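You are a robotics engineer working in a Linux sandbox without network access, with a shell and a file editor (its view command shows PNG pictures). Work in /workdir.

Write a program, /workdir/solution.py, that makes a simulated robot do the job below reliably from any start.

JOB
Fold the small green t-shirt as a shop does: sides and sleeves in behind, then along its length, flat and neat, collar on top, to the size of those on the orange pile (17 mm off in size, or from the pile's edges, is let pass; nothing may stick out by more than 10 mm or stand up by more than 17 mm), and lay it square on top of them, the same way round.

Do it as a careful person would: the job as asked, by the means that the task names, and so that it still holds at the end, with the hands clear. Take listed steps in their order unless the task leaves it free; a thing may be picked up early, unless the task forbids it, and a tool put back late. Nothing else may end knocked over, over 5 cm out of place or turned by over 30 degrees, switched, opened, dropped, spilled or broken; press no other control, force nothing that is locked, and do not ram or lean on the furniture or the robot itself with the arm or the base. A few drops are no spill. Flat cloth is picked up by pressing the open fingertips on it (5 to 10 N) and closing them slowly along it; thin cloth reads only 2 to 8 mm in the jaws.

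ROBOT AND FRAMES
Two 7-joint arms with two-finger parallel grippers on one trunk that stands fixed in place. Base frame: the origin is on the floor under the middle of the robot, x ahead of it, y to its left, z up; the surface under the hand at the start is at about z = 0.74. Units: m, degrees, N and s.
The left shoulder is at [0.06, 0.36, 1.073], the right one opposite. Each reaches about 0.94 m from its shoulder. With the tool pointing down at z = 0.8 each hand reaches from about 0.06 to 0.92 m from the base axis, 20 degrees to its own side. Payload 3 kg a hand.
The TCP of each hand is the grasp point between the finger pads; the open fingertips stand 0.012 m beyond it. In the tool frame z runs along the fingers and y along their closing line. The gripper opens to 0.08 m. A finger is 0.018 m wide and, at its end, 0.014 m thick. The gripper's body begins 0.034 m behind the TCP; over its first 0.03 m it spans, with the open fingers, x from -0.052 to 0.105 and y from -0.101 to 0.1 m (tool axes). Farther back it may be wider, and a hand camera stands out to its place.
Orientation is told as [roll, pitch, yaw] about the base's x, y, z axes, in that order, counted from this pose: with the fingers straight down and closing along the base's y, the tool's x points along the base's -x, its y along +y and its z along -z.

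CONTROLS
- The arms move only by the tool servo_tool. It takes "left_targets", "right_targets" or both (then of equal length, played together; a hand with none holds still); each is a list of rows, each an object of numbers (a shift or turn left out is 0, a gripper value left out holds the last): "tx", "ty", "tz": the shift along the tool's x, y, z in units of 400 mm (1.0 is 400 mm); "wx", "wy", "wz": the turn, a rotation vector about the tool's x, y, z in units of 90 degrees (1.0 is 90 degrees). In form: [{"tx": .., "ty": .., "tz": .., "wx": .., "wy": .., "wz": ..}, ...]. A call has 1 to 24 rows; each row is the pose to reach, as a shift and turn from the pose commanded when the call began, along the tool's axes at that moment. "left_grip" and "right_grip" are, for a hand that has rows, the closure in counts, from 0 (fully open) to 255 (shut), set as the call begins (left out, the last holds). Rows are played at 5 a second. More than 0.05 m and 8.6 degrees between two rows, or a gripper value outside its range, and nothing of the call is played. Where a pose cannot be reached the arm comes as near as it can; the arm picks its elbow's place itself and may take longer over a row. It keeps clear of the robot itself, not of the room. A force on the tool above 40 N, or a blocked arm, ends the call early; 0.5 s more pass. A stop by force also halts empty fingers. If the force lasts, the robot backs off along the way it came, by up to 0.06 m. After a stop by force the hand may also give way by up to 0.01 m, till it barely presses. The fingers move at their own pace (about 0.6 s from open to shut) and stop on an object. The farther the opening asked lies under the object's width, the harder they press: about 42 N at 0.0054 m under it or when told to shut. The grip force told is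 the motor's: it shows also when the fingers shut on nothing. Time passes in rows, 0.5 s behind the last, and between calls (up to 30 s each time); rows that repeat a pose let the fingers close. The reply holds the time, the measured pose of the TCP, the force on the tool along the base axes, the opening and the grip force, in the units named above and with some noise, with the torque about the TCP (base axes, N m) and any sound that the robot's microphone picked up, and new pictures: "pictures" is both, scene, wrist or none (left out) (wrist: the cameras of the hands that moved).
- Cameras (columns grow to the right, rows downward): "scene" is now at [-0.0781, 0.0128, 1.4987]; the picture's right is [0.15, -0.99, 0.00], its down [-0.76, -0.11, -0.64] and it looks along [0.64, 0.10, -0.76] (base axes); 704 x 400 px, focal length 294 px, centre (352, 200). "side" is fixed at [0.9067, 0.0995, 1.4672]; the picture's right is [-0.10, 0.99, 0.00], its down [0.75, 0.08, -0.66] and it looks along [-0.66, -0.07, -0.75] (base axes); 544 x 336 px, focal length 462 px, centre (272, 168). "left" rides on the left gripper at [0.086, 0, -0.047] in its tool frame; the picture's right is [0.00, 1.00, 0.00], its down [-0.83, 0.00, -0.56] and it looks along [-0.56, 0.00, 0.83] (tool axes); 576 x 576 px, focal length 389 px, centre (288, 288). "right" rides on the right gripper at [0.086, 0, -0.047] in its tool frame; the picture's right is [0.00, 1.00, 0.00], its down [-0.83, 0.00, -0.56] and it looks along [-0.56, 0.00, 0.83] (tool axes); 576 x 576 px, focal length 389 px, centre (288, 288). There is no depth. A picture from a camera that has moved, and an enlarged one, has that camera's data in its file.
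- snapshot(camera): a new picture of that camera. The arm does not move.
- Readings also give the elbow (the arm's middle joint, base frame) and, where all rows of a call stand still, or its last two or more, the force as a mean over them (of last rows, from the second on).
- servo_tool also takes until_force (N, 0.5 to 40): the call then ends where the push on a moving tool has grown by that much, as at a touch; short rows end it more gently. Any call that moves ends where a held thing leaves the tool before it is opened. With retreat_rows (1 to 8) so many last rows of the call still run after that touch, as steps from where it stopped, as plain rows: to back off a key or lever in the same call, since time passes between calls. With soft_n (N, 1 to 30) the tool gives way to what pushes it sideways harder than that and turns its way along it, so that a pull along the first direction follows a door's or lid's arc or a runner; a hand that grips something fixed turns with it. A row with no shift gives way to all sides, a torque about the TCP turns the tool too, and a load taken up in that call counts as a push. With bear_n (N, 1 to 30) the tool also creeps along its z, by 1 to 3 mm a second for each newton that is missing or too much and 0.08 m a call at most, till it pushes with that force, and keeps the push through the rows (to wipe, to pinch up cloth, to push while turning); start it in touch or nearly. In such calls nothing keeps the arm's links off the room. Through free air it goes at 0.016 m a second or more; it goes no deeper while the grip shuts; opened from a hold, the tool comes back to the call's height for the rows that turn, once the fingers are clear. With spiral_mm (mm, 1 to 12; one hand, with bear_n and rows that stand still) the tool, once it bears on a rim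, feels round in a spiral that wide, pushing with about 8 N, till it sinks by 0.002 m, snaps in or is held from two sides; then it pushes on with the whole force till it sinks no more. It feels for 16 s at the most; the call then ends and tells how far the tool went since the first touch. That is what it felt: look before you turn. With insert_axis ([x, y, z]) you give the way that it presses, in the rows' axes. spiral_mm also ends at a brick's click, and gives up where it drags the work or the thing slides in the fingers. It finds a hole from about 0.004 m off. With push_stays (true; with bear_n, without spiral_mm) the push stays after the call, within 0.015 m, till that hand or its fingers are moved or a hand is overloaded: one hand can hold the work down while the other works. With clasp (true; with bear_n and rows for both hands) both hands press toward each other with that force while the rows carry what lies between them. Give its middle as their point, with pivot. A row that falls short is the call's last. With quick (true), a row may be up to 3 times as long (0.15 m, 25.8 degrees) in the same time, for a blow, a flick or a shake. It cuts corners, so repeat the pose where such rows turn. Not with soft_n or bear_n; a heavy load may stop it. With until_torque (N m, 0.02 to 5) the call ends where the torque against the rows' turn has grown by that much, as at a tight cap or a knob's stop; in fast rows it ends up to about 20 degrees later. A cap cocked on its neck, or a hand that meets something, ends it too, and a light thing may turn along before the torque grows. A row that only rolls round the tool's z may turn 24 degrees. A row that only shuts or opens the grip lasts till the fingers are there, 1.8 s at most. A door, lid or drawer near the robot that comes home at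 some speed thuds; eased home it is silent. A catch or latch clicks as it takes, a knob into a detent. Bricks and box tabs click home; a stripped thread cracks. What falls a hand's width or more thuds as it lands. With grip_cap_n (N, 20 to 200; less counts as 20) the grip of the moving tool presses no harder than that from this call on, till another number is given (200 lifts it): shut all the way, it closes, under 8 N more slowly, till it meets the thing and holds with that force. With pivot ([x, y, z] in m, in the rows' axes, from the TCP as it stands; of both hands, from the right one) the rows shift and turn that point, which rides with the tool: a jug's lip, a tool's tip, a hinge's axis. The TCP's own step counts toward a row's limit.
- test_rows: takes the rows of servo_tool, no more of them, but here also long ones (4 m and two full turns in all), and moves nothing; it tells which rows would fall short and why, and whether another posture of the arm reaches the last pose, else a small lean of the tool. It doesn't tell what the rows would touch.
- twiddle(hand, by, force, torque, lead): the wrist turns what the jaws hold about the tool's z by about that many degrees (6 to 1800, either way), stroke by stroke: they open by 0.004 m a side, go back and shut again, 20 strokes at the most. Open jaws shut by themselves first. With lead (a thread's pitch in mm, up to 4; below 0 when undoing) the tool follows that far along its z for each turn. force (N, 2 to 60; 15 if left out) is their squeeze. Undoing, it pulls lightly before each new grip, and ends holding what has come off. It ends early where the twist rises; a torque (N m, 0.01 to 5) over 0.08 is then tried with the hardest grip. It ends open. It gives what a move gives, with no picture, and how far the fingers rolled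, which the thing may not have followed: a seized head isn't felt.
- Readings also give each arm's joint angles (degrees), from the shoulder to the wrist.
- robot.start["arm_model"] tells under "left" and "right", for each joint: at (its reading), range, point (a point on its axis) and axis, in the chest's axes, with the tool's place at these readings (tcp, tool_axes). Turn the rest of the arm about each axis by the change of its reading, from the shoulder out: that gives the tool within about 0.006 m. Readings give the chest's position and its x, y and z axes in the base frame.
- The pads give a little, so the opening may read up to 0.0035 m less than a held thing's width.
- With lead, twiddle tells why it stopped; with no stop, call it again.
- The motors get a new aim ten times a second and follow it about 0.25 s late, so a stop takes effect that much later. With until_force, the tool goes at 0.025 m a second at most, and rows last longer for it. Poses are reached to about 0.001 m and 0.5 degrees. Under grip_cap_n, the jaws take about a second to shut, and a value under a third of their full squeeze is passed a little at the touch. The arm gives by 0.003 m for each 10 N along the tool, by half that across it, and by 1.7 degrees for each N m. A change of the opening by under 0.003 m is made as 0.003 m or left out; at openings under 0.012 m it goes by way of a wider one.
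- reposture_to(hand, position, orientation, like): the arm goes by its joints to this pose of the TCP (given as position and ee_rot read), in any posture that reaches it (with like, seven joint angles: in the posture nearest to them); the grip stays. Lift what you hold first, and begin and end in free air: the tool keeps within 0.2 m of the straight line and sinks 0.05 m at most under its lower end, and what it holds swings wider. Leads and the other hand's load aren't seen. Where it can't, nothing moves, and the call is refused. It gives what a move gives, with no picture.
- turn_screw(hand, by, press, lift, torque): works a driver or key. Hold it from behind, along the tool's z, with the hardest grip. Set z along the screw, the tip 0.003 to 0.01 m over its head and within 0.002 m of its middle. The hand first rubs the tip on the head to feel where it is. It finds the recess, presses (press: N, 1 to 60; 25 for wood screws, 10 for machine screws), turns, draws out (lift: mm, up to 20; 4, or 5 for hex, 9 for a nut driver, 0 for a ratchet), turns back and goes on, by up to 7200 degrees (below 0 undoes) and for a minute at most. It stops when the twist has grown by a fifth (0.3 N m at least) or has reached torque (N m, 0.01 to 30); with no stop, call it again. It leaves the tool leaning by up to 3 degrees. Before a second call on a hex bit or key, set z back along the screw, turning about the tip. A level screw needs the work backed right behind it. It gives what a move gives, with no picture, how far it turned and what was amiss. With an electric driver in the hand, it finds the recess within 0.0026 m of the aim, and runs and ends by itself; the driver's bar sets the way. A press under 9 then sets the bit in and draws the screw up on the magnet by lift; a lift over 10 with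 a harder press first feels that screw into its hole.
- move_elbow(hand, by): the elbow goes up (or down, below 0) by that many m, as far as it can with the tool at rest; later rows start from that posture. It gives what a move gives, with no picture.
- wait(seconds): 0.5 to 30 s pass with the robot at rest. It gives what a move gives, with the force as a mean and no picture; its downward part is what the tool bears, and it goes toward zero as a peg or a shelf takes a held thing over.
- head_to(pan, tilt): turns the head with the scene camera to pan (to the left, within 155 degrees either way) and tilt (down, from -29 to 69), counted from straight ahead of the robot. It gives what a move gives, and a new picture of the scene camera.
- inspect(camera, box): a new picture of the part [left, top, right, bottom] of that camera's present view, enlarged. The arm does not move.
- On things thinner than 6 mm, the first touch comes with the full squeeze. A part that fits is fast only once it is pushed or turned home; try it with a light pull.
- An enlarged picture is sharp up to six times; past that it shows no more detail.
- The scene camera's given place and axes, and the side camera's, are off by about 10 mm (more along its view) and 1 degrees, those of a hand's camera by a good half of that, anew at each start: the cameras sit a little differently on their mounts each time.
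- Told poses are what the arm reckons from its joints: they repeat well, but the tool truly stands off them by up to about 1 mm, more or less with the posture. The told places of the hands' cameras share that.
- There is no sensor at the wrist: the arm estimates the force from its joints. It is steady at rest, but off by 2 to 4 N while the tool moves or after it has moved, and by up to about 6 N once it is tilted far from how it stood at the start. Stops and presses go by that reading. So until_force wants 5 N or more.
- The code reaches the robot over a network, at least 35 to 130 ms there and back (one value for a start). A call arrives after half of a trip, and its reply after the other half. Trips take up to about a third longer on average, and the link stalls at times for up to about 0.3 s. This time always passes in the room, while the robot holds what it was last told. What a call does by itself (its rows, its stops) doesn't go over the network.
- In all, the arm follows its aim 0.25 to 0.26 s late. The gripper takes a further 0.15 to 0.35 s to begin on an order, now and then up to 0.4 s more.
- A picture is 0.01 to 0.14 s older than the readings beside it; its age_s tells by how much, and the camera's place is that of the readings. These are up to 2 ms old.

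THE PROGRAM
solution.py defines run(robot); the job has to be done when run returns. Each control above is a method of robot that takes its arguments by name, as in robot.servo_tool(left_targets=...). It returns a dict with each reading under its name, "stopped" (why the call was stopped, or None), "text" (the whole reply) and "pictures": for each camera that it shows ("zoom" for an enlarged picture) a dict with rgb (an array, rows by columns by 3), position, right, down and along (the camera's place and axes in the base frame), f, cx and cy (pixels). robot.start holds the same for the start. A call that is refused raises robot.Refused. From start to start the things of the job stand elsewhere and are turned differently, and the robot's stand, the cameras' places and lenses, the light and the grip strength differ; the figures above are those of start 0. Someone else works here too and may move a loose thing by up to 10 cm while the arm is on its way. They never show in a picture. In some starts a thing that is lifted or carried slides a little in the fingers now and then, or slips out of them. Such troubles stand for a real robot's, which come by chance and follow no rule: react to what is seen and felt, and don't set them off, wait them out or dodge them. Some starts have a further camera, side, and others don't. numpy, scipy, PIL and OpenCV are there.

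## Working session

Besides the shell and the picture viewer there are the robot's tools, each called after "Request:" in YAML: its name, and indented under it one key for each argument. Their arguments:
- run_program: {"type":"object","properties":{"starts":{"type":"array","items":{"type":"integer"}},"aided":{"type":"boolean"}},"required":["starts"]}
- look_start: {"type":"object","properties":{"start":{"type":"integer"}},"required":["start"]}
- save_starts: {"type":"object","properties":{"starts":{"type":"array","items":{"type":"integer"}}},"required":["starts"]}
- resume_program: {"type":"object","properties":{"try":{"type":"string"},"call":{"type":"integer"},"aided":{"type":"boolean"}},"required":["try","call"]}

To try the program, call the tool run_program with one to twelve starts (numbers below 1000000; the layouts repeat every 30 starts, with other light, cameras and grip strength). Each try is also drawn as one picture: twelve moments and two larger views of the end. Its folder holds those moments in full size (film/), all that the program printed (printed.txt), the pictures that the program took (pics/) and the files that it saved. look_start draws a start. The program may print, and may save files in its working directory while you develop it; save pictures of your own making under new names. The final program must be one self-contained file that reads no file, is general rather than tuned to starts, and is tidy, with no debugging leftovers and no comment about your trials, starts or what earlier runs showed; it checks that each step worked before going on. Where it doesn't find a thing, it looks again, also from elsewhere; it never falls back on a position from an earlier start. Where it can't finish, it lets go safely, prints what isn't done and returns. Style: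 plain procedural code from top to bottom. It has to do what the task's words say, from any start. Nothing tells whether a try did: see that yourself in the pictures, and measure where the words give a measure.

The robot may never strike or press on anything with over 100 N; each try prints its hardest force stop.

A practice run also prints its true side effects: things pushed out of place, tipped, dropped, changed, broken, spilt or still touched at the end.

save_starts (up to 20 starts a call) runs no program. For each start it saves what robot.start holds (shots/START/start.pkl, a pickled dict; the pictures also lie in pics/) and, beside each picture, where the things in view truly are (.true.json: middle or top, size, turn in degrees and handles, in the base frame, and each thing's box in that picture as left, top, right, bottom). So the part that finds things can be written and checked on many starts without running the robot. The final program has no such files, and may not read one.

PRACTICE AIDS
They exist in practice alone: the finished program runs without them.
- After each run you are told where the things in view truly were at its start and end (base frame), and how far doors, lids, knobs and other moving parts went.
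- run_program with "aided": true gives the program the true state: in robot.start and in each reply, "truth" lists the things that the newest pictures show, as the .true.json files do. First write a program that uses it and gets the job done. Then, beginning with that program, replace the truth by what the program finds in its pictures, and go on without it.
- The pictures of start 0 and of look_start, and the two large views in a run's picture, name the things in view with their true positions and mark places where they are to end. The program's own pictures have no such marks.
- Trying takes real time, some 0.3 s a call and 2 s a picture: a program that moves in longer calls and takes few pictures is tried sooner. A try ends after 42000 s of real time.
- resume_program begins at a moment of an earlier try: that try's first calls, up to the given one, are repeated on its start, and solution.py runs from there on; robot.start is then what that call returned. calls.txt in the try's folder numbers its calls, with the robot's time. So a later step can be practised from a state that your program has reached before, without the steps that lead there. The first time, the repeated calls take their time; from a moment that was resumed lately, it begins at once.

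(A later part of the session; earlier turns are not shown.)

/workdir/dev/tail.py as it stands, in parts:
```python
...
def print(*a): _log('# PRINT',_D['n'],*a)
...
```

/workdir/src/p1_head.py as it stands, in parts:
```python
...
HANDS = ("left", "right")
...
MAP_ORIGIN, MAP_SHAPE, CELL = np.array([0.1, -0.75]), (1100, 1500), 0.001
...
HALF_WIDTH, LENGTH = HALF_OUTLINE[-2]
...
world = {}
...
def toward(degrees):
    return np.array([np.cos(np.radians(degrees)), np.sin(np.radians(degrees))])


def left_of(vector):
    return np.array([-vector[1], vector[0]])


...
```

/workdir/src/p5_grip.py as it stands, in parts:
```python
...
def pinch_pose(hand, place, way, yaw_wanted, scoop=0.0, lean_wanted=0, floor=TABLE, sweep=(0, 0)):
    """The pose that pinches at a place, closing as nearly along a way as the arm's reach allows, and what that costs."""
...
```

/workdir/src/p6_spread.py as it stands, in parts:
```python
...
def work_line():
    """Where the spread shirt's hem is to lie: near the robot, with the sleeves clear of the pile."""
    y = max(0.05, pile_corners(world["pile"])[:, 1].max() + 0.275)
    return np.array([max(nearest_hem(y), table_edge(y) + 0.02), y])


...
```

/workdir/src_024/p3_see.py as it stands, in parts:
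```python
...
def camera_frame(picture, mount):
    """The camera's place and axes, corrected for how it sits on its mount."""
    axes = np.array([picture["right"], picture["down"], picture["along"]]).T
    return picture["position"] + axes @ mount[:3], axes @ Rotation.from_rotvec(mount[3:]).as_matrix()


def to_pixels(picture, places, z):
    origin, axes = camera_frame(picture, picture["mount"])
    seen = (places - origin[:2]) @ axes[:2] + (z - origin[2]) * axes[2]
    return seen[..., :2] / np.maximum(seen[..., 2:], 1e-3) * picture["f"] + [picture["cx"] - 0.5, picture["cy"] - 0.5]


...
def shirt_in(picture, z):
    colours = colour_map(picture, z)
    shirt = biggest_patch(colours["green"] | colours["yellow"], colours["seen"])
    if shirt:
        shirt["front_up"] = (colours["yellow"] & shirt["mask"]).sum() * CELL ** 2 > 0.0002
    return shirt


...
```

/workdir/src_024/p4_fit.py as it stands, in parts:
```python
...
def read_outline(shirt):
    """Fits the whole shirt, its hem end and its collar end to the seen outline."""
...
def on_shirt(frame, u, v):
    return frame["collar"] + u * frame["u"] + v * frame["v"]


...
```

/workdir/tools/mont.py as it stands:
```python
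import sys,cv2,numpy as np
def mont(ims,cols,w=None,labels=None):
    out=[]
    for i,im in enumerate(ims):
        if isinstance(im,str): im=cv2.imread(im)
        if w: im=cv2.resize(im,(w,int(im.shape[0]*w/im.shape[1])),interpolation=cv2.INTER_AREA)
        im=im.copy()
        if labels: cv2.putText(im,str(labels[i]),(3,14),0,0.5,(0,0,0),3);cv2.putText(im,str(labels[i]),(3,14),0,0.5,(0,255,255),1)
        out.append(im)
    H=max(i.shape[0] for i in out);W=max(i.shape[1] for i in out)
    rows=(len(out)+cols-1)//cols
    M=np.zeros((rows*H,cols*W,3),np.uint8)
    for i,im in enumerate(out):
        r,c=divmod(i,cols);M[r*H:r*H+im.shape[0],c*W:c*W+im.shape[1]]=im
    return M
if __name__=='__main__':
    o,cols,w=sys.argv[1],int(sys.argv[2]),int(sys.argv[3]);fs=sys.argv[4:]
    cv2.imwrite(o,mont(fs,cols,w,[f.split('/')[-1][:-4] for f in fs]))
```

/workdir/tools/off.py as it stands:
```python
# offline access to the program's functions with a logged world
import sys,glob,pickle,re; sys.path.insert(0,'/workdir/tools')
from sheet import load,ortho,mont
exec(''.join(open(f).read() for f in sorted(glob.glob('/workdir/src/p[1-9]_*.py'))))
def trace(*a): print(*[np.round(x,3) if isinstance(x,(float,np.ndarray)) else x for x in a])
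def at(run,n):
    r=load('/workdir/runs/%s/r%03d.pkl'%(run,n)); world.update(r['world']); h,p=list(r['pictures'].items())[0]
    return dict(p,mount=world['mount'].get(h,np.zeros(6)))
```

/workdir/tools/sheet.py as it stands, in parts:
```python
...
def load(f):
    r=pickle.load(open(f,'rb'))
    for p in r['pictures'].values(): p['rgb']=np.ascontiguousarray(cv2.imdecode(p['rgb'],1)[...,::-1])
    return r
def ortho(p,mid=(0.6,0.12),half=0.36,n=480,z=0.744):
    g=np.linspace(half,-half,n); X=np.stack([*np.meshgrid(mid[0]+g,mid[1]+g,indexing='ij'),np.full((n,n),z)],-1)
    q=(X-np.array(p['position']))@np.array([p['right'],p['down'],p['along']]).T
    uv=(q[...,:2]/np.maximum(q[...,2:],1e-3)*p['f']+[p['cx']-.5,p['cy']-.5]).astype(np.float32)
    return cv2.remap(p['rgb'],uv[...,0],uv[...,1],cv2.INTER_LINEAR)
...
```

```bash
cd /workdir && cat > tools/layseq.py <<'EOF'
# layseq.py pat : lateral offsets (mm, + = hands' left) of neck and hem corners through the laying
import sys,glob,re,numpy as np
for d in sorted(sum([glob.glob('/workdir/runs/'+q) for q in sys.argv[1].split(',')],[])):
    L=open(d+'/log.txt').read().split('\n'); print(d[-8:]); 
    for i,l in enumerate(L):
        if l.startswith('[') and 'lay_on_pile' in l or (l.startswith('[') and 'pinch_pair<lay_on' in l):
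            if not ('carry<' in l or ('stay<pinch' in l and ' w0.00' in l) or 'let_go' in l): continue
            P=np.array([eval(x) for x in re.findall(r'[lr]:(\[[^\]]*\])',l)]); g=[x for x in L[i+1:i+5] if 'T green' in x]
            if not g: continue
            g=g[0]; oc=np.array(eval(g.split()[2])); neck=np.array(eval(g.split('neck ')[1].split()[0]))
            a=P[0,:2]-P[1,:2]; span=np.linalg.norm(a); a/=span; fw=np.array([a[1],-a[0]]); m=P.mean(0)
            f=lambda p:'(%4d %4d %4d)'%tuple(1000*np.array([(p-m)[:2]@a,(p-m)[:2]@fw,p[2]-m[2]]))
            h=sorted(oc[:2],key=lambda p:-(p[:2]@a))
            print('  ',l.split()[0],'span %d'%(1000*span),re.findall(r' w(0\.\d+)',l),'neck',f(neck),'hem',f(h[0]),f(h[1]),'mid %d'%(1000*((h[0]+h[1])/2-m)[:2]@a))
EOF
python tools/layseq.py '024_start12[014],024_start13[169],024_start126'; python tools/res.py '024_*'
```

```text
start120
   [220] span 129 ['0.0064', '0.0073'] neck (  11 -201  -18) hem (  26 -153    0) (   5 -147   -3) mid 16
   [221] span 130 ['0.0062', '0.0072'] neck (   7    4 -240) hem (  55  -22 -174) ( -10  -31 -174) mid 22
   [222] span 132 ['0.006', '0.0072'] neck (   7   26 -236) hem (  41   -3 -172) ( -17  -25 -177) mid 12
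   [223] span 134 ['0.0057', '0.0073'] neck (   5  209  -41) hem (  50  142  -23) ( -22  128  -25) mid 13
   [224] span 134 ['0.0297', '0.0302'] neck (   5  210  -43) hem (  50  144  -24) ( -22  129  -26) mid 13
   [225] span 134 ['0.0297', '0.0302'] neck (   6  248 -100) hem (  50  180  -85) ( -23  169  -85) mid 13
start121
   [137] span 139 ['0.0061', '0.007'] neck (   7 -179  -18) hem (   8 -177  -15) ( -11 -155   -6) mid -1
   [138] span 139 ['0.0059', '0.0069'] neck (  19    5 -213) hem (  25  -23 -195) ( -26  -19 -183) mid 0
   [139] span 143 ['0.0058', '0.0067'] neck (  19   15 -213) hem (  16  -17 -190) ( -32  -16 -183) mid -8
   [140] span 143 ['0.0059', '0.0069'] neck (  22  186  -31) hem (  21  163  -26) ( -38  149  -26) mid -8
   [141] span 143 ['0.0299', '0.0299'] neck (  20  186  -31) hem (  21  165  -26) ( -39  149  -26) mid -8
   [142] span 143 ['0.0299', '0.0299'] neck (  19  223  -89) hem (  21  204  -86) ( -39  189  -86) mid -9
start124
   [159] span 144 ['0.0063', '0.0061'] neck (   2 -193  -19) hem (  42 -163  -11) ( -26 -165    0) mid 7
   [160] span 146 ['0.0061', '0.0061'] neck (  -1   -5 -230) hem (  53  -29 -182) ( -28  -31 -181) mid 12
   [161] span 146 ['0.006', '0.0061'] neck (   1   10 -229) hem (  40  -17 -180) ( -32  -21 -183) mid 4
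   [162] span 146 ['0.0061', '0.0061'] neck (   1  199  -35) hem (  52  120  -20) ( -27  134  -26) mid 12
   [163] span 147 ['0.0301', '0.0303'] neck (  -2  200  -36) hem (  50  124  -20) ( -28  135  -26) mid 10
   [164] span 146 ['0.0301', '0.0303'] neck (   0  235  -89) hem (  51  160  -77) ( -28  174  -85) mid 11
start126
   [258] span 145 ['0.0059', '0.0059'] neck (   6 -174  -17) hem (  20 -178  -15) ( -16 -177   -7) mid 1
   [259] span 146 ['0.0059', '0.0059'] neck (   5    1 -207) hem (  42  -23 -196) ( -35  -22 -199) mid 3
   [260] span 148 ['0.0059', '0.0059'] neck (   4   26 -204) hem (  37   -5 -194) ( -47  -10 -204) mid -5
   [261] span 149 ['0.0059', '0.0059'] neck (   3  175  -29) hem (  48  166  -22) ( -57  145  -25) mid -4
   [262] span 149 ['0.03', '0.03'] neck (   6  177  -28) hem (  49  166  -21) ( -57  145  -26) mid -4
   [263] span 150 ['0.03', '0.03'] neck (   6  216  -88) hem (  49  205  -81) ( -57  185  -85) mid -3
start131
   [241] span 138 ['0.0059', '0.0062'] neck (   1 -180  -19) hem (  34 -173  -16) (  -1 -183   -5) mid 16
   [242] span 139 ['0.0056', '0.0059'] neck (  -9   20 -216) hem (  55  -17 -189) ( -23  -14 -208) mid 15
   [243] span 142 ['0.0056', '0.0059'] neck (   1   23 -210) hem (  52   -6 -190) ( -26  -13 -209) mid 12
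   [244] span 142 ['0.0053', '0.0062'] neck ( -18  185  -30) hem (  63  166  -24) ( -64  158  -24) mid 0
   [245] span 142 ['0.0302', '0.03'] neck ( -19  186  -32) hem (  63  166  -25) ( -64  159  -25) mid 0
   [246] span 143 ['0.0302', '0.0302'] neck ( -16  226  -91) hem (  65  206  -85) ( -62  199  -85) mid 1
start136
   [197] span 148 ['0.0063', '0.0061'] neck (  -6 -191  -18) hem (   0 -155  -10) ( -22 -165    2) mid -11
   [198] span 149 ['0.0061', '0.0059'] neck (  -8   -4 -226) hem (  21  -24 -177) ( -47  -32 -188) mid -13
   [199] span 151 ['0.0061', '0.0059'] neck (  -2   17 -223) hem (  19   -8 -173) ( -52  -15 -189) mid -16
   [200] span 152 ['0.0061', '0.0059'] neck (  -7  199  -37) hem (  21  144  -22) ( -63  151  -21) mid -20
   [201] span 152 ['0.03', '0.0298'] neck (  -7  198  -39) hem (  21  146  -22) ( -63  153  -22) mid -20
   [202] span 152 ['0.03', '0.0298'] neck (  -7  239  -97) hem (  21  186  -82) ( -63  193  -81) mid -20
start139
   [176] span 144 ['0.0059', '0.0068'] neck ( -19 -187  -18) hem (  23 -160   -5) (   2 -164  -15) mid 13
   [177] span 142 ['0.0057', '0.0066'] neck ( -24    4 -222) hem (  32  -19 -186) ( -10  -26 -182) mid 10
   [178] span 148 ['0.0055', '0.0066'] neck ( -14   22 -216) hem (  39   -3 -181) (  -6  -13 -184) mid 16
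   [179] span 149 ['0.0055', '0.0066'] neck ( -24  192  -31) hem (  37  144  -29) ( -14  147  -26) mid 11
   [180] span 150 ['0.0304', '0.0306'] neck ( -25  193  -30) hem (  36  144  -28) ( -15  147  -26) mid 10
   [181] span 151 ['0.0304', '0.0306'] neck ( -23  229  -88) hem (  37  183  -87) ( -15  187  -86) mid 11
120) 200:221x159 z43 | 212:218x160 z40 | 216:218x160 z40 | 227:227x167 z77 | LAID 231:227x167 z35 [[-112, -76], [121, -80], [114, 94], [-108, 86]]
121) 109:189x159 z45 | 121:190x160 z40 | 133:190x160 z40 | 144:205x163 z76 | LAID 152:205x163 z34 [[-99, -76], [112, -64], [95, 97], [-104, 88]]
123) 120:186x167 z40 | 132:186x168 z37 | 146:186x168 z37 | 157:201x169 z79 | LAID 161:201x169 z37 [[-100, -86], [88, -100], [107, 71], [-106, 81]]
124) 131:202x161 z40 | 151:201x163 z40 | 155:201x163 z40 | 168:214x166 z79 | LAID 176:214x166 z37 [[-110, -82], [105, -87], [105, 80], [-110, 85]]
126) 227:199x162 z44 | 239:205x157 z42 | 254:205x157 z42 | 267:200x165 z76 | LAID 271:200x165 z34 [[-95, -76], [91, -90], [115, 74], [-99, 88]]
127) 116:204x149 z43 | 128:201x155 z42 | 142:201x155 z42 | 155:215x158 z83 | LAID 159:215x158 z41 [[-109, -81], [98, -81], [113, 76], [-111, 79]]
131) 219:190x162 z46 | 231:188x163 z43 | 237:188x163 z43 | 250:199x172 z78 | LAID 258:199x172 z36 [[-92, -83], [103, -98], [114, 76], [-88, 87]]
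134) 
136) 169:207x155 z41 | 181:204x158 z41 | 193:204x158 z41 | 204:216x171 z72 | LAID 208:216x171 z30 [[-101, -82], [115, -87], [118, 82], [-97, 91]]
139) 148:205x161 z40 | 160:204x163 z37 | 172:204x163 z37 | 185:217x165 z78 | LAID 189:217x165 z36 [[-108, -85], [112, -88], [104, 79], [-111, 79]]
143) 160:208x152 z45 | 172:208x153 z43 | 178:208x153 z43 | 191:218x161 z83 | LAID 195:218x161 z41 [[-101, -83], [117, -53], [103, 105], [-113, 80]]
146) 255:195x158 z50 | 267:196x155 z47 | 281:196x155 z47 | 296:206x164 z83 | LAID 300:206x164 z41 [[-96, -82], [112, -74], [102, 91], [-102, 81]]
```

```bash
cd /workdir && cat tools/res.py; python - <<'EOF'
import sys; sys.path.insert(0,'tools')
from sheet import *
for run,n in (('024_start136',208),('024_start120',231)):
    r=load('runs/%s/r%03d.pkl'%(run,n))
    for t in r['truth']: print(t)
EOF
cat runs/024_start136/printed.txt | tail -20; cat start0/pics/*scene*.true.json 2>/dev/null | head -60; ls shots | head -3
```

```text
# res.py pat: true rectangles of the packet (face down, laid, end) against the pile
import sys,glob,re,numpy as np
def rect(l):
    c=np.array(eval(l.split('corners ')[1])); neck=np.array(eval(l.split('neck ')[1].split(' top')[0]))[:2]
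    e=[c[k]-c[k-1] for k in range(4)]; m=c.mean(0); i=int(np.argmax([x@(neck-m)/np.linalg.norm(x) for x in e]))
    return c,(np.linalg.norm(e[i])+np.linalg.norm(e[i-2]))/2,(np.linalg.norm(e[i-1])+np.linalg.norm(e[i-3]))/2,float(l.split('top ')[1].split()[0])
for d in sorted(sum([glob.glob('/workdir/runs/'+q) for q in sys.argv[1].split(',')],[]),key=lambda s:int(re.findall(r'start(\d+)',s)[0])):
    g=o=None;out=[];L=open(d+'/log.txt').read().split('\n')
    for i,l in enumerate(L):
        if 'T green' in l: g=l
        if 'T orange' in l and 'T orange' not in L[i-1]: o=l
        m=re.match(r'# (\d+) (packet|laid|mark) ?(\w*)',l)
        if m and g:
            c,a,b,z=rect(g)
            if m.group(2)=='packet':
                if 'laid' not in L[i+1]: out.append('%s:%dx%d z%d'%(m.group(1),a*1000,b*1000,z*1000-740))
            elif o:
                p=np.array(eval(o.split()[2]))[:2]; y=np.radians(float(o.split()[3])); q=(c-p)@np.array([[np.cos(y),np.sin(y)],[-np.sin(y),np.cos(y)]]).T
                q=q[np.argsort(np.arctan2(q[:,1],q[:,0]))]
                out.append('%s %s:%dx%d z%d %s'%(m.group(2).upper()+m.group(3),m.group(1),a*1000,b*1000,z*1000-782,(q*1000).round().astype(int).tolist()))
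    print(d.split('start')[1]+')',' | '.join(out))
{'name': 'small green t-shirt', 'centre': [0.503, -0.353, 0.793], 'corners': [[0.407, -0.263, 0.8], [0.406, -0.436, 0.797], [0.623, -0.437, 0.784], [0.623, -0.268, 0.787]], 'top_z': 0.812, 'own_corners': [[0.575, -0.329, 0.79], [0.583, -0.414, 0.791], [0.54, -0.296, 0.797], [0.537, -0.402, 0.79]], 'lies_open': 0.29, 'neck': [0.629, -0.358, 0.775]}
{'name': 'folded orange t-shirt', 'centre': [0.506, -0.352, 0.771], 'size': [0.189, 0.229, 0.021], 'yaw': -89.0, 'tilt': 0, 'foot_top_z': [0.761, 0.782]}
{'name': 'folded orange t-shirt', 'centre': [0.517, -0.347, 0.75], 'size': [0.189, 0.229, 0.021], 'yaw': -91.0, 'tilt': 0, 'foot_top_z': [0.738, 0.762]}
{'name': 'small green t-shirt', 'centre': [0.53, -0.3, 0.795], 'corners': [[0.411, -0.36, 0.797], [0.638, -0.409, 0.779], [0.665, -0.237, 0.783], [0.445, -0.202, 0.798]], 'top_z': 0.817, 'own_corners': [[0.599, -0.267, 0.786], [0.574, -0.337, 0.786], [0.602, -0.252, 0.798], [0.568, -0.306, 0.786]], 'lies_open': 0.29, 'neck': [0.658, -0.323, 0.771]}
{'name': 'folded orange t-shirt', 'centre': [0.535, -0.307, 0.771], 'size': [0.189, 0.229, 0.021], 'yaw': -101.0, 'tilt': 0, 'foot_top_z': [0.761, 0.782]}
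{'name': 'folded orange t-shirt', 'centre': [0.545, -0.309, 0.75], 'size': [0.189, 0.229, 0.021], 'yaw': -103.0, 'tilt': 0, 'foot_top_z': [0.738, 0.762]}
0
1
10
```

```bash
cd /workdir && for d in runs/024_*; do echo ${d: -3} $(grep -E '^# [0-9]+ (strip|faults)' $d/log.txt | cut -d' ' -f3- | python -c "
import sys,re
print(re.sub(r'-?0\.\d*',lambda m:str(round(float(m.group())*1000)),' | '.join(l.strip() for l in sys.stdin)))"); done
```

```text
120 strip [161,162,163,159,142] 427 [-998,60] | faults [[6,6],[-10,-10]] [13,-19] [2,0,1] | faults [[1,19],[-4,-1]] [20,-5] [1,6,1]
121 strip [155,159,161,159,155] 431 [-1.,0] | faults [[-4,-4],[-8,-8]] [-9,-17] [2,8,5] | faults [[-2,14],[-2,7]] [12,5] [8,6,1]
123 strip [180,174,166,158,147] 441 [-999,37] | faults [[-1,-1],[0,0]] [-2,1] [6,1,2] | faults [[1,7],[9,-6]] [8,4] [3,9,1]
124 strip [156,164,166,174,171] 444 [-1000,-29] | faults [[3,3],[-2,-2]] [6,-3] [1,1,1] | faults [[5,14],[-1,5]] [19,4] [5,4,2]
126 strip [163,164,168,170,161] 441 [-1000,30] | faults [[-5,-5],[-5,-5]] [-10,-10] [1,8,1] | faults [[-5,4],[3,4]] [-1,8] [3,8,3]
127 strip [161,160,162,160,152] 441 [-1000,-25] | faults [[0,0],[-7,-7]] [0,-14] [2,4,2] | faults [[1,10],[4,-2]] [10,2] [4,11,2]
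131 strip [156,160,165,165,152] 436 [-999,-40] | faults [[-4,-4],[-6,-6]] [-9,-12] [1,3,2] | faults [[-12,11],[11,13]] [0,24] [20,8,3]
134
136 strip [165,167,166,166,157] 437 [-998,57] | faults [[2,2],[-2,-2]] [3,-5] [2,5,1] | faults [[-2,19],[13,-4]] [16,9] [3,10,1]
139 strip [165,168,170,170,154] 432 [-999,35] | faults [[0,0],[-3,-3]] [0,-7] [5,3,2] | faults [[0,13],[2,-6]] [13,-4] [4,2,1]
143 strip [158,162,167,165,149] 434 [-998,64] | faults [[6,6],[0,0]] [12,0] [2,1,4] | faults [[2,19],[1,13]] [21,14] [3,7,1]
146 strip [162,163,166,160,126] 433 [-1000,-19] | faults [[-3,-3],[-4,-4]] [-6,-8] [6,5,3] | faults [[-3,4],[-2,-1]] [1,-3] [4,10,4]
```

```bash
cd /workdir && cat > tools/peek.py <<'EOF'
import sys; sys.path.insert(0,'/workdir/tools')
exec(open('/workdir/tools/off.py').read())
from scipy.ndimage import median_filter
def peeking(picture, shirt, z, way):
    depths = np.arange(0.002, 0.03, 0.0005)
    normals = gaussian_filter1d(shirt["normals"], 4, axis=0, mode="wrap")
    pixels = to_pixels(picture, shirt["points"][:, None] - depths[:, None] * normals[:, None], z)
    grey = map_coordinates(np.log(picture["rgb"].sum(axis=2) + 10.0), [pixels[..., 1], pixels[..., 0]], order=1)
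    grey = gaussian_filter1d(gaussian_filter1d(grey, 1.5, axis=0, mode="wrap"), 1.5, axis=1)
    outer, inner = np.maximum.accumulate(grey, axis=1), np.maximum.accumulate(grey[:, ::-1], axis=1)[:, ::-1]
    groove = np.minimum(outer, inner) - grey
    peek = depths[groove.argmax(axis=1)] * (groove.max(axis=1) > THR) * (np.abs(normals @ left_of(way)) > 0.85)
    return median_filter(peek, 5, mode="wrap"), normals, groove.max(1)
THR=float(sys.argv[3]); al=[]
for d in sorted(sum([glob.glob('/workdir/runs/'+q) for q in sys.argv[2].split(',')],[])):
    log=open(d+'/log.txt').read(); ev=[(int(a),b,c) for a,b,c in re.findall(r'^# (\d+) (packet|laid) (.*)',log,re.M)]
    for e in ev:
        if e[1]!='laid': continue
        pk=[p for p in ev if p[1]=='packet' and p[0]<=e[0]][-1]; run=d.split('/')[-1]
        p=at(run,pk[0]); z=0.794; sh=shirt_in(p,z); way=toward(float(pk[2].split()[1]))
        peek,nr,g=peeking(p,sh,z,way); mid=sh['middle']; im=ortho(dict(p,position=camera_frame(p,p['mount'])[0],**dict(zip(('right','down','along'),camera_frame(p,p['mount'])[1].T))),mid,0.15,600,z=z)[...,::-1]
        im=np.ascontiguousarray(np.clip(im*(200/max(np.percentile(im,85),50)),0,255).astype(np.uint8))
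        for q,n,k in zip(sh['points'],nr,peek):
            if k>0: c=(300-(q-k*n-mid)*2000).astype(int); cv2.circle(im,(int(c[1]),int(c[0])),1,(0,0,255),-1)
        al.append((im,run[-3:]+' %.0f'%(1000*peek.max())))
cv2.imwrite(sys.argv[1],mont([a for a,b in al],6,320,[b for a,b in al]))
EOF
python tools/peek.py view/pk.png '023_*,024_*' 0.05
```

```text
(no output)
```

View /workdir/view/pk.png

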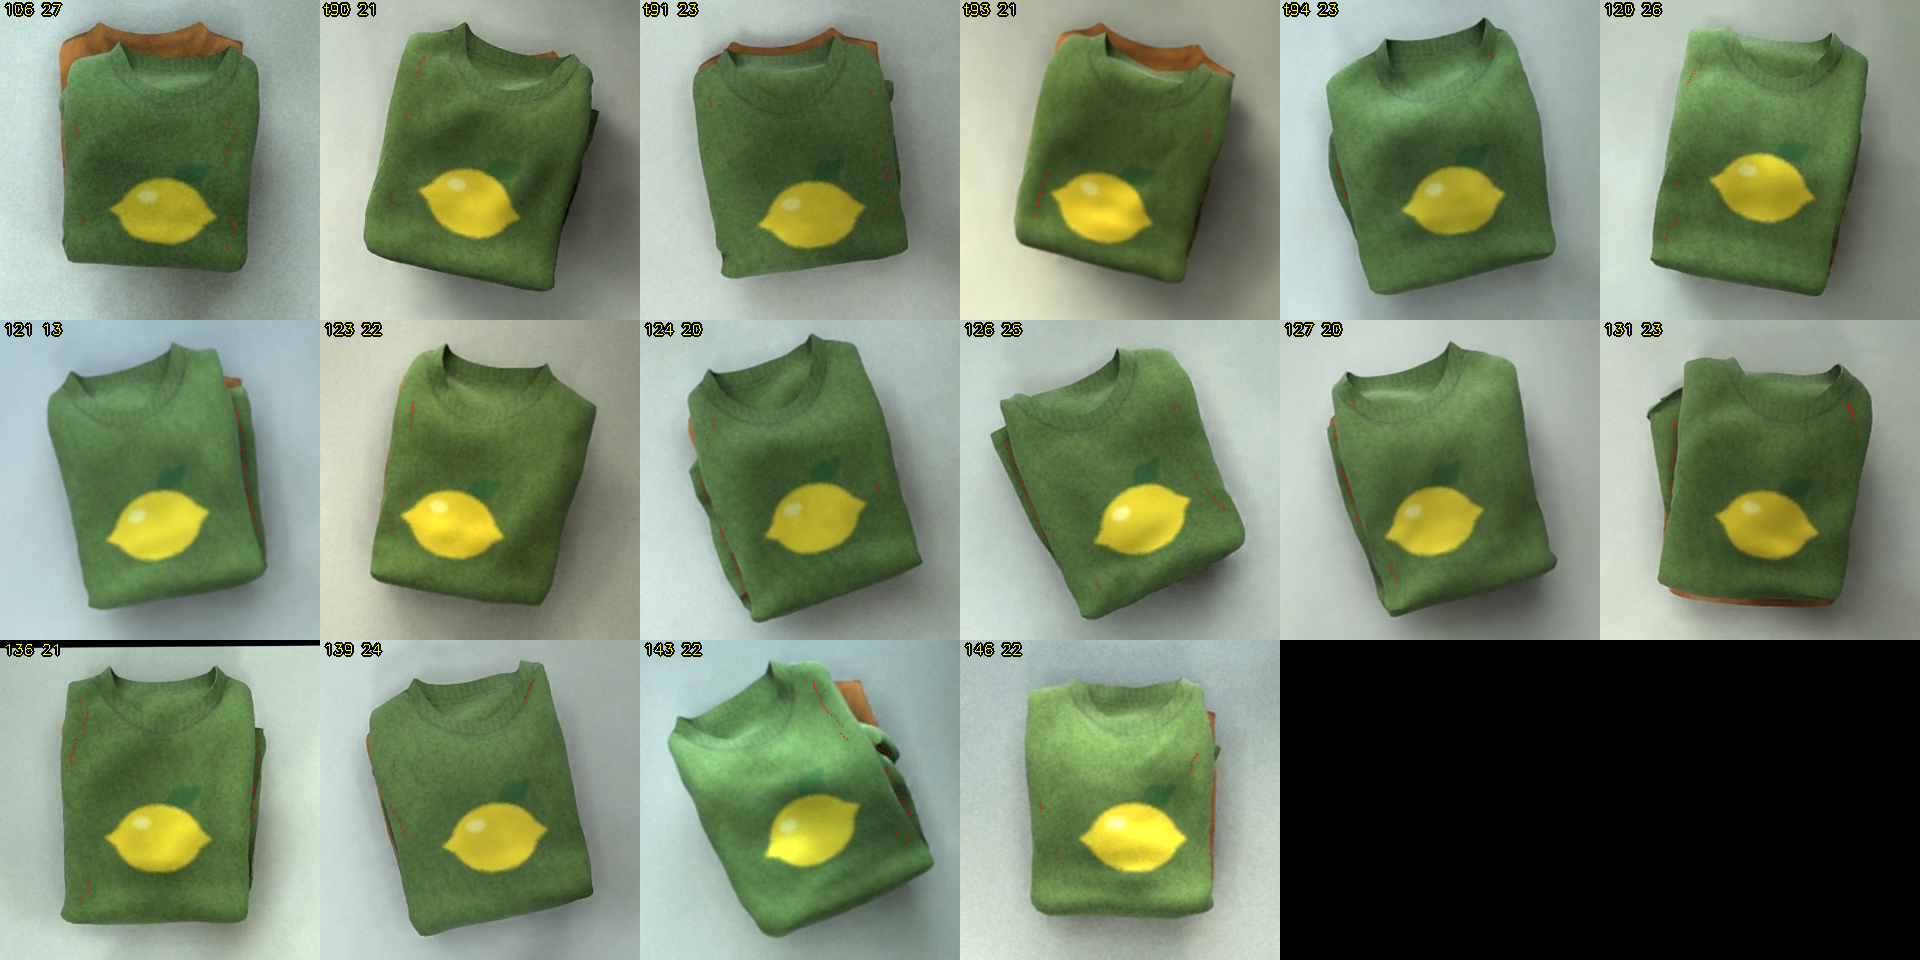

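```bash
cd /workdir && cat >> tools/peek.py <<'EOF'
print(THR,[b for a,b in al])
EOF
for t in 0.09 0.12 0.15 0.2; do python tools/peek.py view/pk.png '023_*,024_*' $t; done
```

```text
0.09 ['106 22', 't90 0', 't91 0', 't93 20', 't94 8', '120 10', '121 13', '123 16', '124 12', '126 12', '127 19', '131 23', '136 15', '139 19', '143 18', '146 0']
0.12 ['106 0', 't90 0', 't91 0', 't93 20', 't94 8', '120 0', '121 13', '123 0', '124 12', '126 12', '127 7', '131 23', '136 7', '139 18', '143 12', '146 0']
0.15 ['106 0', 't90 0', 't91 0', 't93 19', 't94 8', '120 0', '121 13', '123 0', '124 12', '126 12', '127 0', '131 22', '136 7', '139 0', '143 12', '146 0']
0.2 ['106 0', 't90 0', 't91 0', 't93 19', 't94 0', '120 0', '121 12', '123 0', '124 12', '126 12', '127 0', '131 22', '136 7', '139 0', '143 12', '146 0']
```

```bash
cd /workdir && python - <<'EOF'
s=open('tools/peek.py').read()
a=s.index('    outer, inner'); b=s.index('    peek = depths')
s=s[:a]+'    groove = grey_closing(grey, (1, 15), mode="nearest") - grey\n'+s[b:]
s=s.replace('import median_filter','import median_filter, grey_closing').replace('np.arange(0.002, 0.03','np.arange(0.001, 0.03')
open('tools/peek.py','w').write(s)
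EOF
for t in 0.06 0.08 0.1 0.12 0.15; do python tools/peek.py view/pk.png '023_*,024_*' $t; done
```

```text
0.06 ['106 30', 't90 1', 't91 30', 't93 30', 't94 30', '120 1', '121 13', '123 30', '124 12', '126 30', '127 7', '131 23', '136 7', '139 18', '143 12', '146 20']
0.08 ['106 30', 't90 1', 't91 1', 't93 1', 't94 8', '120 1', '121 13', '123 1', '124 12', '126 12', '127 7', '131 23', '136 7', '139 18', '143 12', '146 1']
0.1 ['106 1', 't90 1', 't91 1', 't93 1', 't94 8', '120 1', '121 13', '123 0', '124 12', '126 12', '127 7', '131 23', '136 7', '139 18', '143 12', '146 1']
0.12 ['106 0', 't90 1', 't91 1', 't93 1', 't94 8', '120 1', '121 13', '123 0', '124 12', '126 12', '127 7', '131 22', '136 7', '139 0', '143 12', '146 1']
0.15 ['106 0', 't90 1', 't91 1', 't93 1', 't94 8', '120 1', '121 12', '123 0', '124 12', '126 10', '127 6', '131 22', '136 7', '139 0', '143 12', '146 1']
```

```bash
cd /workdir && cat > tools/stereo2.py <<'EOF'
import sys; sys.path.insert(0,'/workdir/tools')
exec(open('/workdir/tools/off.py').read())
def top_heights(pictures, packet, floor):
    along, across = np.meshgrid(np.arange(-0.08, 0.09, CELL), np.arange(-0.07, 0.07, CELL))
    places = packet["middle"] + along[..., None] * packet["way"] + across[..., None] * left_of(packet["way"])
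    blur = lambda image, width: cv2.GaussianBlur(image, (0, 0), width)
    greys = [np.log(picture["rgb"].sum(axis=2, dtype=np.float32) + 20) for picture in pictures]
    weaves = [np.clip(blur(grey, 0.8) - blur(grey, 5), -CL, CL) for grey in greys]
    heights, likeness = np.arange(0.005, 0.06, 0.001), []
    for height in heights:
        one, two = (cv2.remap(weave, to_pixels(picture, places, floor + height).astype(np.float32), None, cv2.INTER_LINEAR)
                    for weave, picture in zip(weaves, pictures))
        likeness.append(blur(one * two, W) / np.sqrt(blur(one * one, W) * blur(two * two, W) + 1e-12))
    sure=np.max(likeness, axis=0) > 0.5
    return heights[np.argmax(likeness, axis=0)][sure],sure.mean()
for CL,W in ((1,7),(0.04,7),(0.04,5),(0.025,7)):
  out=[]
  for d in sorted(glob.glob('/workdir/runs/'+sys.argv[1])):
    run=d.split('/')[-1]; log=open(d+'/log.txt').read(); ns=[int(f[-7:-4]) for f in sorted(glob.glob(d+'/r[0-9]*.pkl')) if 'stereo_view' in pickle.load(open(f,'rb'))['who']]
    if len(ns)<4: continue
    pk=re.findall(r'^# (\d+) packet (\S+) (\S+)',log,re.M)[-1]
    pics=[at(run,n) for n in ns[2:4]]; t=[t for t in load(d+'/r%03d.pkl'%ns[2])['truth'] if 'green' in t['name']][0]
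    h,s=top_heights(pics,dict(middle=np.array(eval(pk[1])),way=toward(float(pk[2]))),0.782)
    out.append('%s t%.0f m%.0f/%.0f s%.2f'%(run[-3:],1000*(t['top_z']-0.782),1000*np.percentile(h,98.5),1000*np.median(h),s))
  print(CL,W,' | '.join(out))
EOF
python tools/stereo2.py '024_*'
```

```text
1 7 120 t35 m31/23 s0.91 | 121 t34 m35/27 s0.98 | 123 t37 m35/28 s0.73 | 124 t37 m40/31 s0.92 | 126 t34 m36/29 s1.00 | 127 t41 m41/30 s0.96 | 131 t36 m36/27 s0.99 | 136 t30 m30/25 s0.66 | 139 t36 m39/30 s0.94 | 143 t41 m39/28 s0.93 | 146 t41 m42/31 s0.98
0.04 7 120 t35 m31/23 s0.91 | 121 t34 m35/28 s0.99 | 123 t37 m35/29 s0.72 | 124 t37 m40/31 s0.89 | 126 t34 m36/29 s1.00 | 127 t41 m41/30 s0.97 | 131 t36 m36/27 s0.99 | 136 t30 m30/25 s0.65 | 139 t36 m39/30 s0.94 | 143 t41 m40/28 s0.92 | 146 t41 m42/31 s0.97
0.04 5 120 t35 m32/23 s0.95 | 121 t34 m35/28 s0.99 | 123 t37 m36/28 s0.73 | 124 t37 m40/31 s0.91 | 126 t34 m36/29 s1.00 | 127 t41 m42/30 s0.99 | 131 t36 m45/27 s0.98 | 136 t30 m33/24 s0.68 | 139 t36 m39/30 s0.96 | 143 t41 m40/28 s0.92 | 146 t41 m42/31 s0.97
0.025 7 120 t35 m31/23 s0.90 | 121 t34 m35/28 s0.99 | 123 t37 m35/29 s0.69 | 124 t37 m40/31 s0.85 | 126 t34 m36/29 s1.00 | 127 t41 m41/30 s0.97 | 131 t36 m36/27 s0.98 | 136 t30 m32/25 s0.62 | 139 t36 m39/30 s0.93 | 143 t41 m40/28 s0.91 | 146 t41 m42/31 s0.96
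```

```bash
cd /workdir && cat > /tmp/t1.py <<'EOF'
exec(open('/workdir/tools/off.py').read())
trace=lambda *a:None
for run,n in (('024_start131',185),('024_start146',224),('024_start126',195),('024_start139',115),('024_start124',98),('024_start143',129)):
    p=at(run,n); sh=shirt_in(p,0.745); body=read_outline(sh)[0]; body['u']=body['u']*np.sign(body['u'][1])
    print(run,'collar',body['collar'].round(3),'hem',on_shirt(body,0,LENGTH).round(3),'edge',round(world['edge'][0],3),'line',work_line().round(3),'pile',world['pile']['middle'].round(2))
    for dx in (0,0.02):
        f=dict(body,collar=body['collar']+[dx,0])
        for u0,u1 in ((0.115,0.26),(0.115,0.235),(0.15,0.25),(0.15,0.235)):
            first=on_shirt(f,-u0,0.11+(u0-0.115)/3); sw=-(u1-u0)*f['u']+(u1-u0)/3*f['v']
            q,c=pinch_pose('right',first,left_of(sw),90,sweep=sw); print('  ',dx,u0,u1,None if q is None else q[3:].round(),end='')
        print(' pin',pinch_pose('left',on_shirt(f,0.09,0.17),f['v'],-90)[1])
        for side in (1,-1):
            print('     side',side,[(h,[round(pinch_pose(h,on_shirt(f,side*u,v),side*f['u'],0)[1],0) for u,v in ((0.23,0.125),(0.139,0.41))]) for h in HANDS],end='')
        print()
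EOF
python /tmp/t1.py
```

```text
024_start131 collar [0.85  0.157] hem [0.424 0.132] edge 0.42 line [0.441 0.13 ] pile [ 0.62 -0.24]
   0 0.115 0.26 None   0 0.115 0.235 [150.  21. -12.]   0 0.15 0.25 [135.   3.  -3.]   0 0.15 0.235 [135.   3.  -3.] pin 0.3352736673923431
     side 1 [('left', [np.float64(0.0), np.float64(0.0)]), ('right', [inf, np.float64(0.0)])]     side -1 [('left', [np.float64(49.0), np.float64(0.0)]), ('right', [np.float64(0.0), np.float64(0.0)])]
   0.02 0.115 0.26 None   0.02 0.115 0.235 None   0.02 0.15 0.25 None   0.02 0.15 0.235 [150.  14.  -8.] pin 0.3352736673923431
     side 1 [('left', [np.float64(0.0), np.float64(0.0)]), ('right', [inf, np.float64(0.0)])]     side -1 [('left', [inf, np.float64(0.0)]), ('right', [np.float64(0.0), np.float64(0.0)])]
024_start146 collar [0.865 0.174] hem [0.438 0.17 ] edge 0.419 line [0.439 0.169] pile [ 0.71 -0.23]
   0 0.115 0.26 None   0 0.115 0.235 None   0 0.15 0.25 [147.  13.  -9.]   0 0.15 0.235 [147.  13.  -9.] pin 0.04924271862357443
     side 1 [('left', [np.float64(0.0), np.float64(0.0)]), ('right', [inf, np.float64(8.0)])]     side -1 [('left', [np.float64(61.0), np.float64(0.0)]), ('right', [np.float64(0.0), np.float64(0.0)])]
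   0.02 0.115 0.26 None   0.02 0.115 0.235 None   0.02 0.15 0.25 None   0.02 0.15 0.235 None pin 0.04924271862357443
     side 1 [('left', [np.float64(0.0), np.float64(0.0)]), ('right', [inf, np.float64(16.0)])]     side -1 [('left', [np.float64(69.0), np.float64(0.0)]), ('right', [np.float64(0.0), np.float64(0.0)])]
024_start126 collar [0.839 0.061] hem [0.412 0.062] edge 0.419 line [0.439 0.05 ] pile [ 0.7  -0.46]
   0 0.115 0.26 [71.  0.  0.]   0 0.115 0.235 [71.  0.  0.]   0 0.15 0.25 [71.  0.  0.]   0 0.15 0.235 [71.  0.  0.] pin 0.015335922185158779
     side 1 [('left', [np.float64(0.0), np.float64(0.0)]), ('right', [inf, np.float64(0.0)])]     side -1 [('left', [inf, np.float64(0.0)]), ('right', [np.float64(0.0), np.float64(0.0)])]
   0.02 0.115 0.26 [71.  0.  0.]   0.02 0.115 0.235 [71.  0.  0.]   0.02 0.15 0.25 [71.  0.  0.]   0.02 0.15 0.235 [71.  0.  0.] pin 0.015335922185158779
     side 1 [('left', [np.float64(0.0), np.float64(0.0)]), ('right', [inf, np.float64(0.0)])]     side -1 [('left', [inf, np.float64(0.0)]), ('right', [np.float64(0.0), np.float64(0.0)])]
024_start139 collar [0.879 0.053] hem [0.452 0.05 ] edge 0.42 line [0.44 0.05] pile [ 0.74 -0.34]
   0 0.115 0.26 [27.  4.  2.]   0 0.115 0.235 [27.  4.  2.]   0 0.15 0.25 [72.  0.  0.]   0 0.15 0.235 [72.  0.  0.] pin 0.04025668925157788
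     side 1 [('left', [np.float64(0.0), np.float64(0.0)]), ('right', [inf, np.float64(0.0)])]     side -1 [('left', [inf, np.float64(0.0)]), ('right', [np.float64(0.0), np.float64(0.0)])]
   0.02 0.115 0.26 None   0.02 0.115 0.235 None   0.02 0.15 0.25 [117.   2.  -4.]   0.02 0.15 0.235 [117.   2.  -4.] pin 0.04025668925157788
     side 1 [('left', [np.float64(0.0), np.float64(0.0)]), ('right', [inf, np.float64(0.0)])]     side -1 [('left', [inf, np.float64(0.0)]), ('right', [np.float64(0.0), np.float64(0.0)])]
024_start124 collar [0.84  0.153] hem [0.413 0.148] edge 0.318 line [0.415 0.135] pile [ 0.64 -0.26]
   0 0.115 0.26 [147.  10.  -6.]   0 0.115 0.235 [147.  10.  -6.]   0 0.15 0.25 [72.  0.  0.]   0 0.15 0.235 [72.  0.  0.] pin 0.07202542919287964
     side 1 [('left', [np.float64(0.0), np.float64(0.0)]), ('right', [inf, np.float64(0.0)])]     side -1 [('left', [np.float64(45.0), np.float64(0.0)]), ('right', [np.float64(0.0), np.float64(0.0)])]
   0.02 0.115 0.26 [147.  27. -17.]   0.02 0.115 0.235 [147.  27. -17.]   0.02 0.15 0.25 [27.  4.  2.]   0.02 0.15 0.235 [27.  4.  2.] pin 0.07202542919287964
     side 1 [('left', [np.float64(0.0), np.float64(0.0)]), ('right', [inf, np.float64(0.0)])]     side -1 [('left', [np.float64(49.0), np.float64(0.0)]), ('right', [np.float64(0.0), np.float64(0.0)])]
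024_start143 collar [0.859 0.165] hem [0.432 0.185] edge 0.319 line [0.428 0.175] pile [ 0.52 -0.23]
   0 0.115 0.26 [69.  6. 15.]   0 0.115 0.235 [69.  6. 15.]   0 0.15 0.25 [69.  1.  4.]   0 0.15 0.235 [69.  1.  4.] pin 0.26845379463049995
     side 1 [('left', [np.float64(0.0), np.float64(0.0)]), ('right', [inf, np.float64(32.0)])]     side -1 [('left', [np.float64(8.0), np.float64(0.0)]), ('right', [np.float64(0.0), np.float64(0.0)])]
   0.02 0.115 0.26 [39. 16. 13.]   0.02 0.115 0.235 [39. 16. 13.]   0.02 0.15 0.25 [69.  4. 11.]   0.02 0.15 0.235 [69.  4. 11.] pin 0.26845379463049995
     side 1 [('left', [np.float64(0.0), np.float64(0.0)]), ('right', [inf, np.float64(36.0)])]     side -1 [('left', [np.float64(16.0), np.float64(0.0)]), ('right', [np.float64(0.0), np.float64(0.0)])]
```

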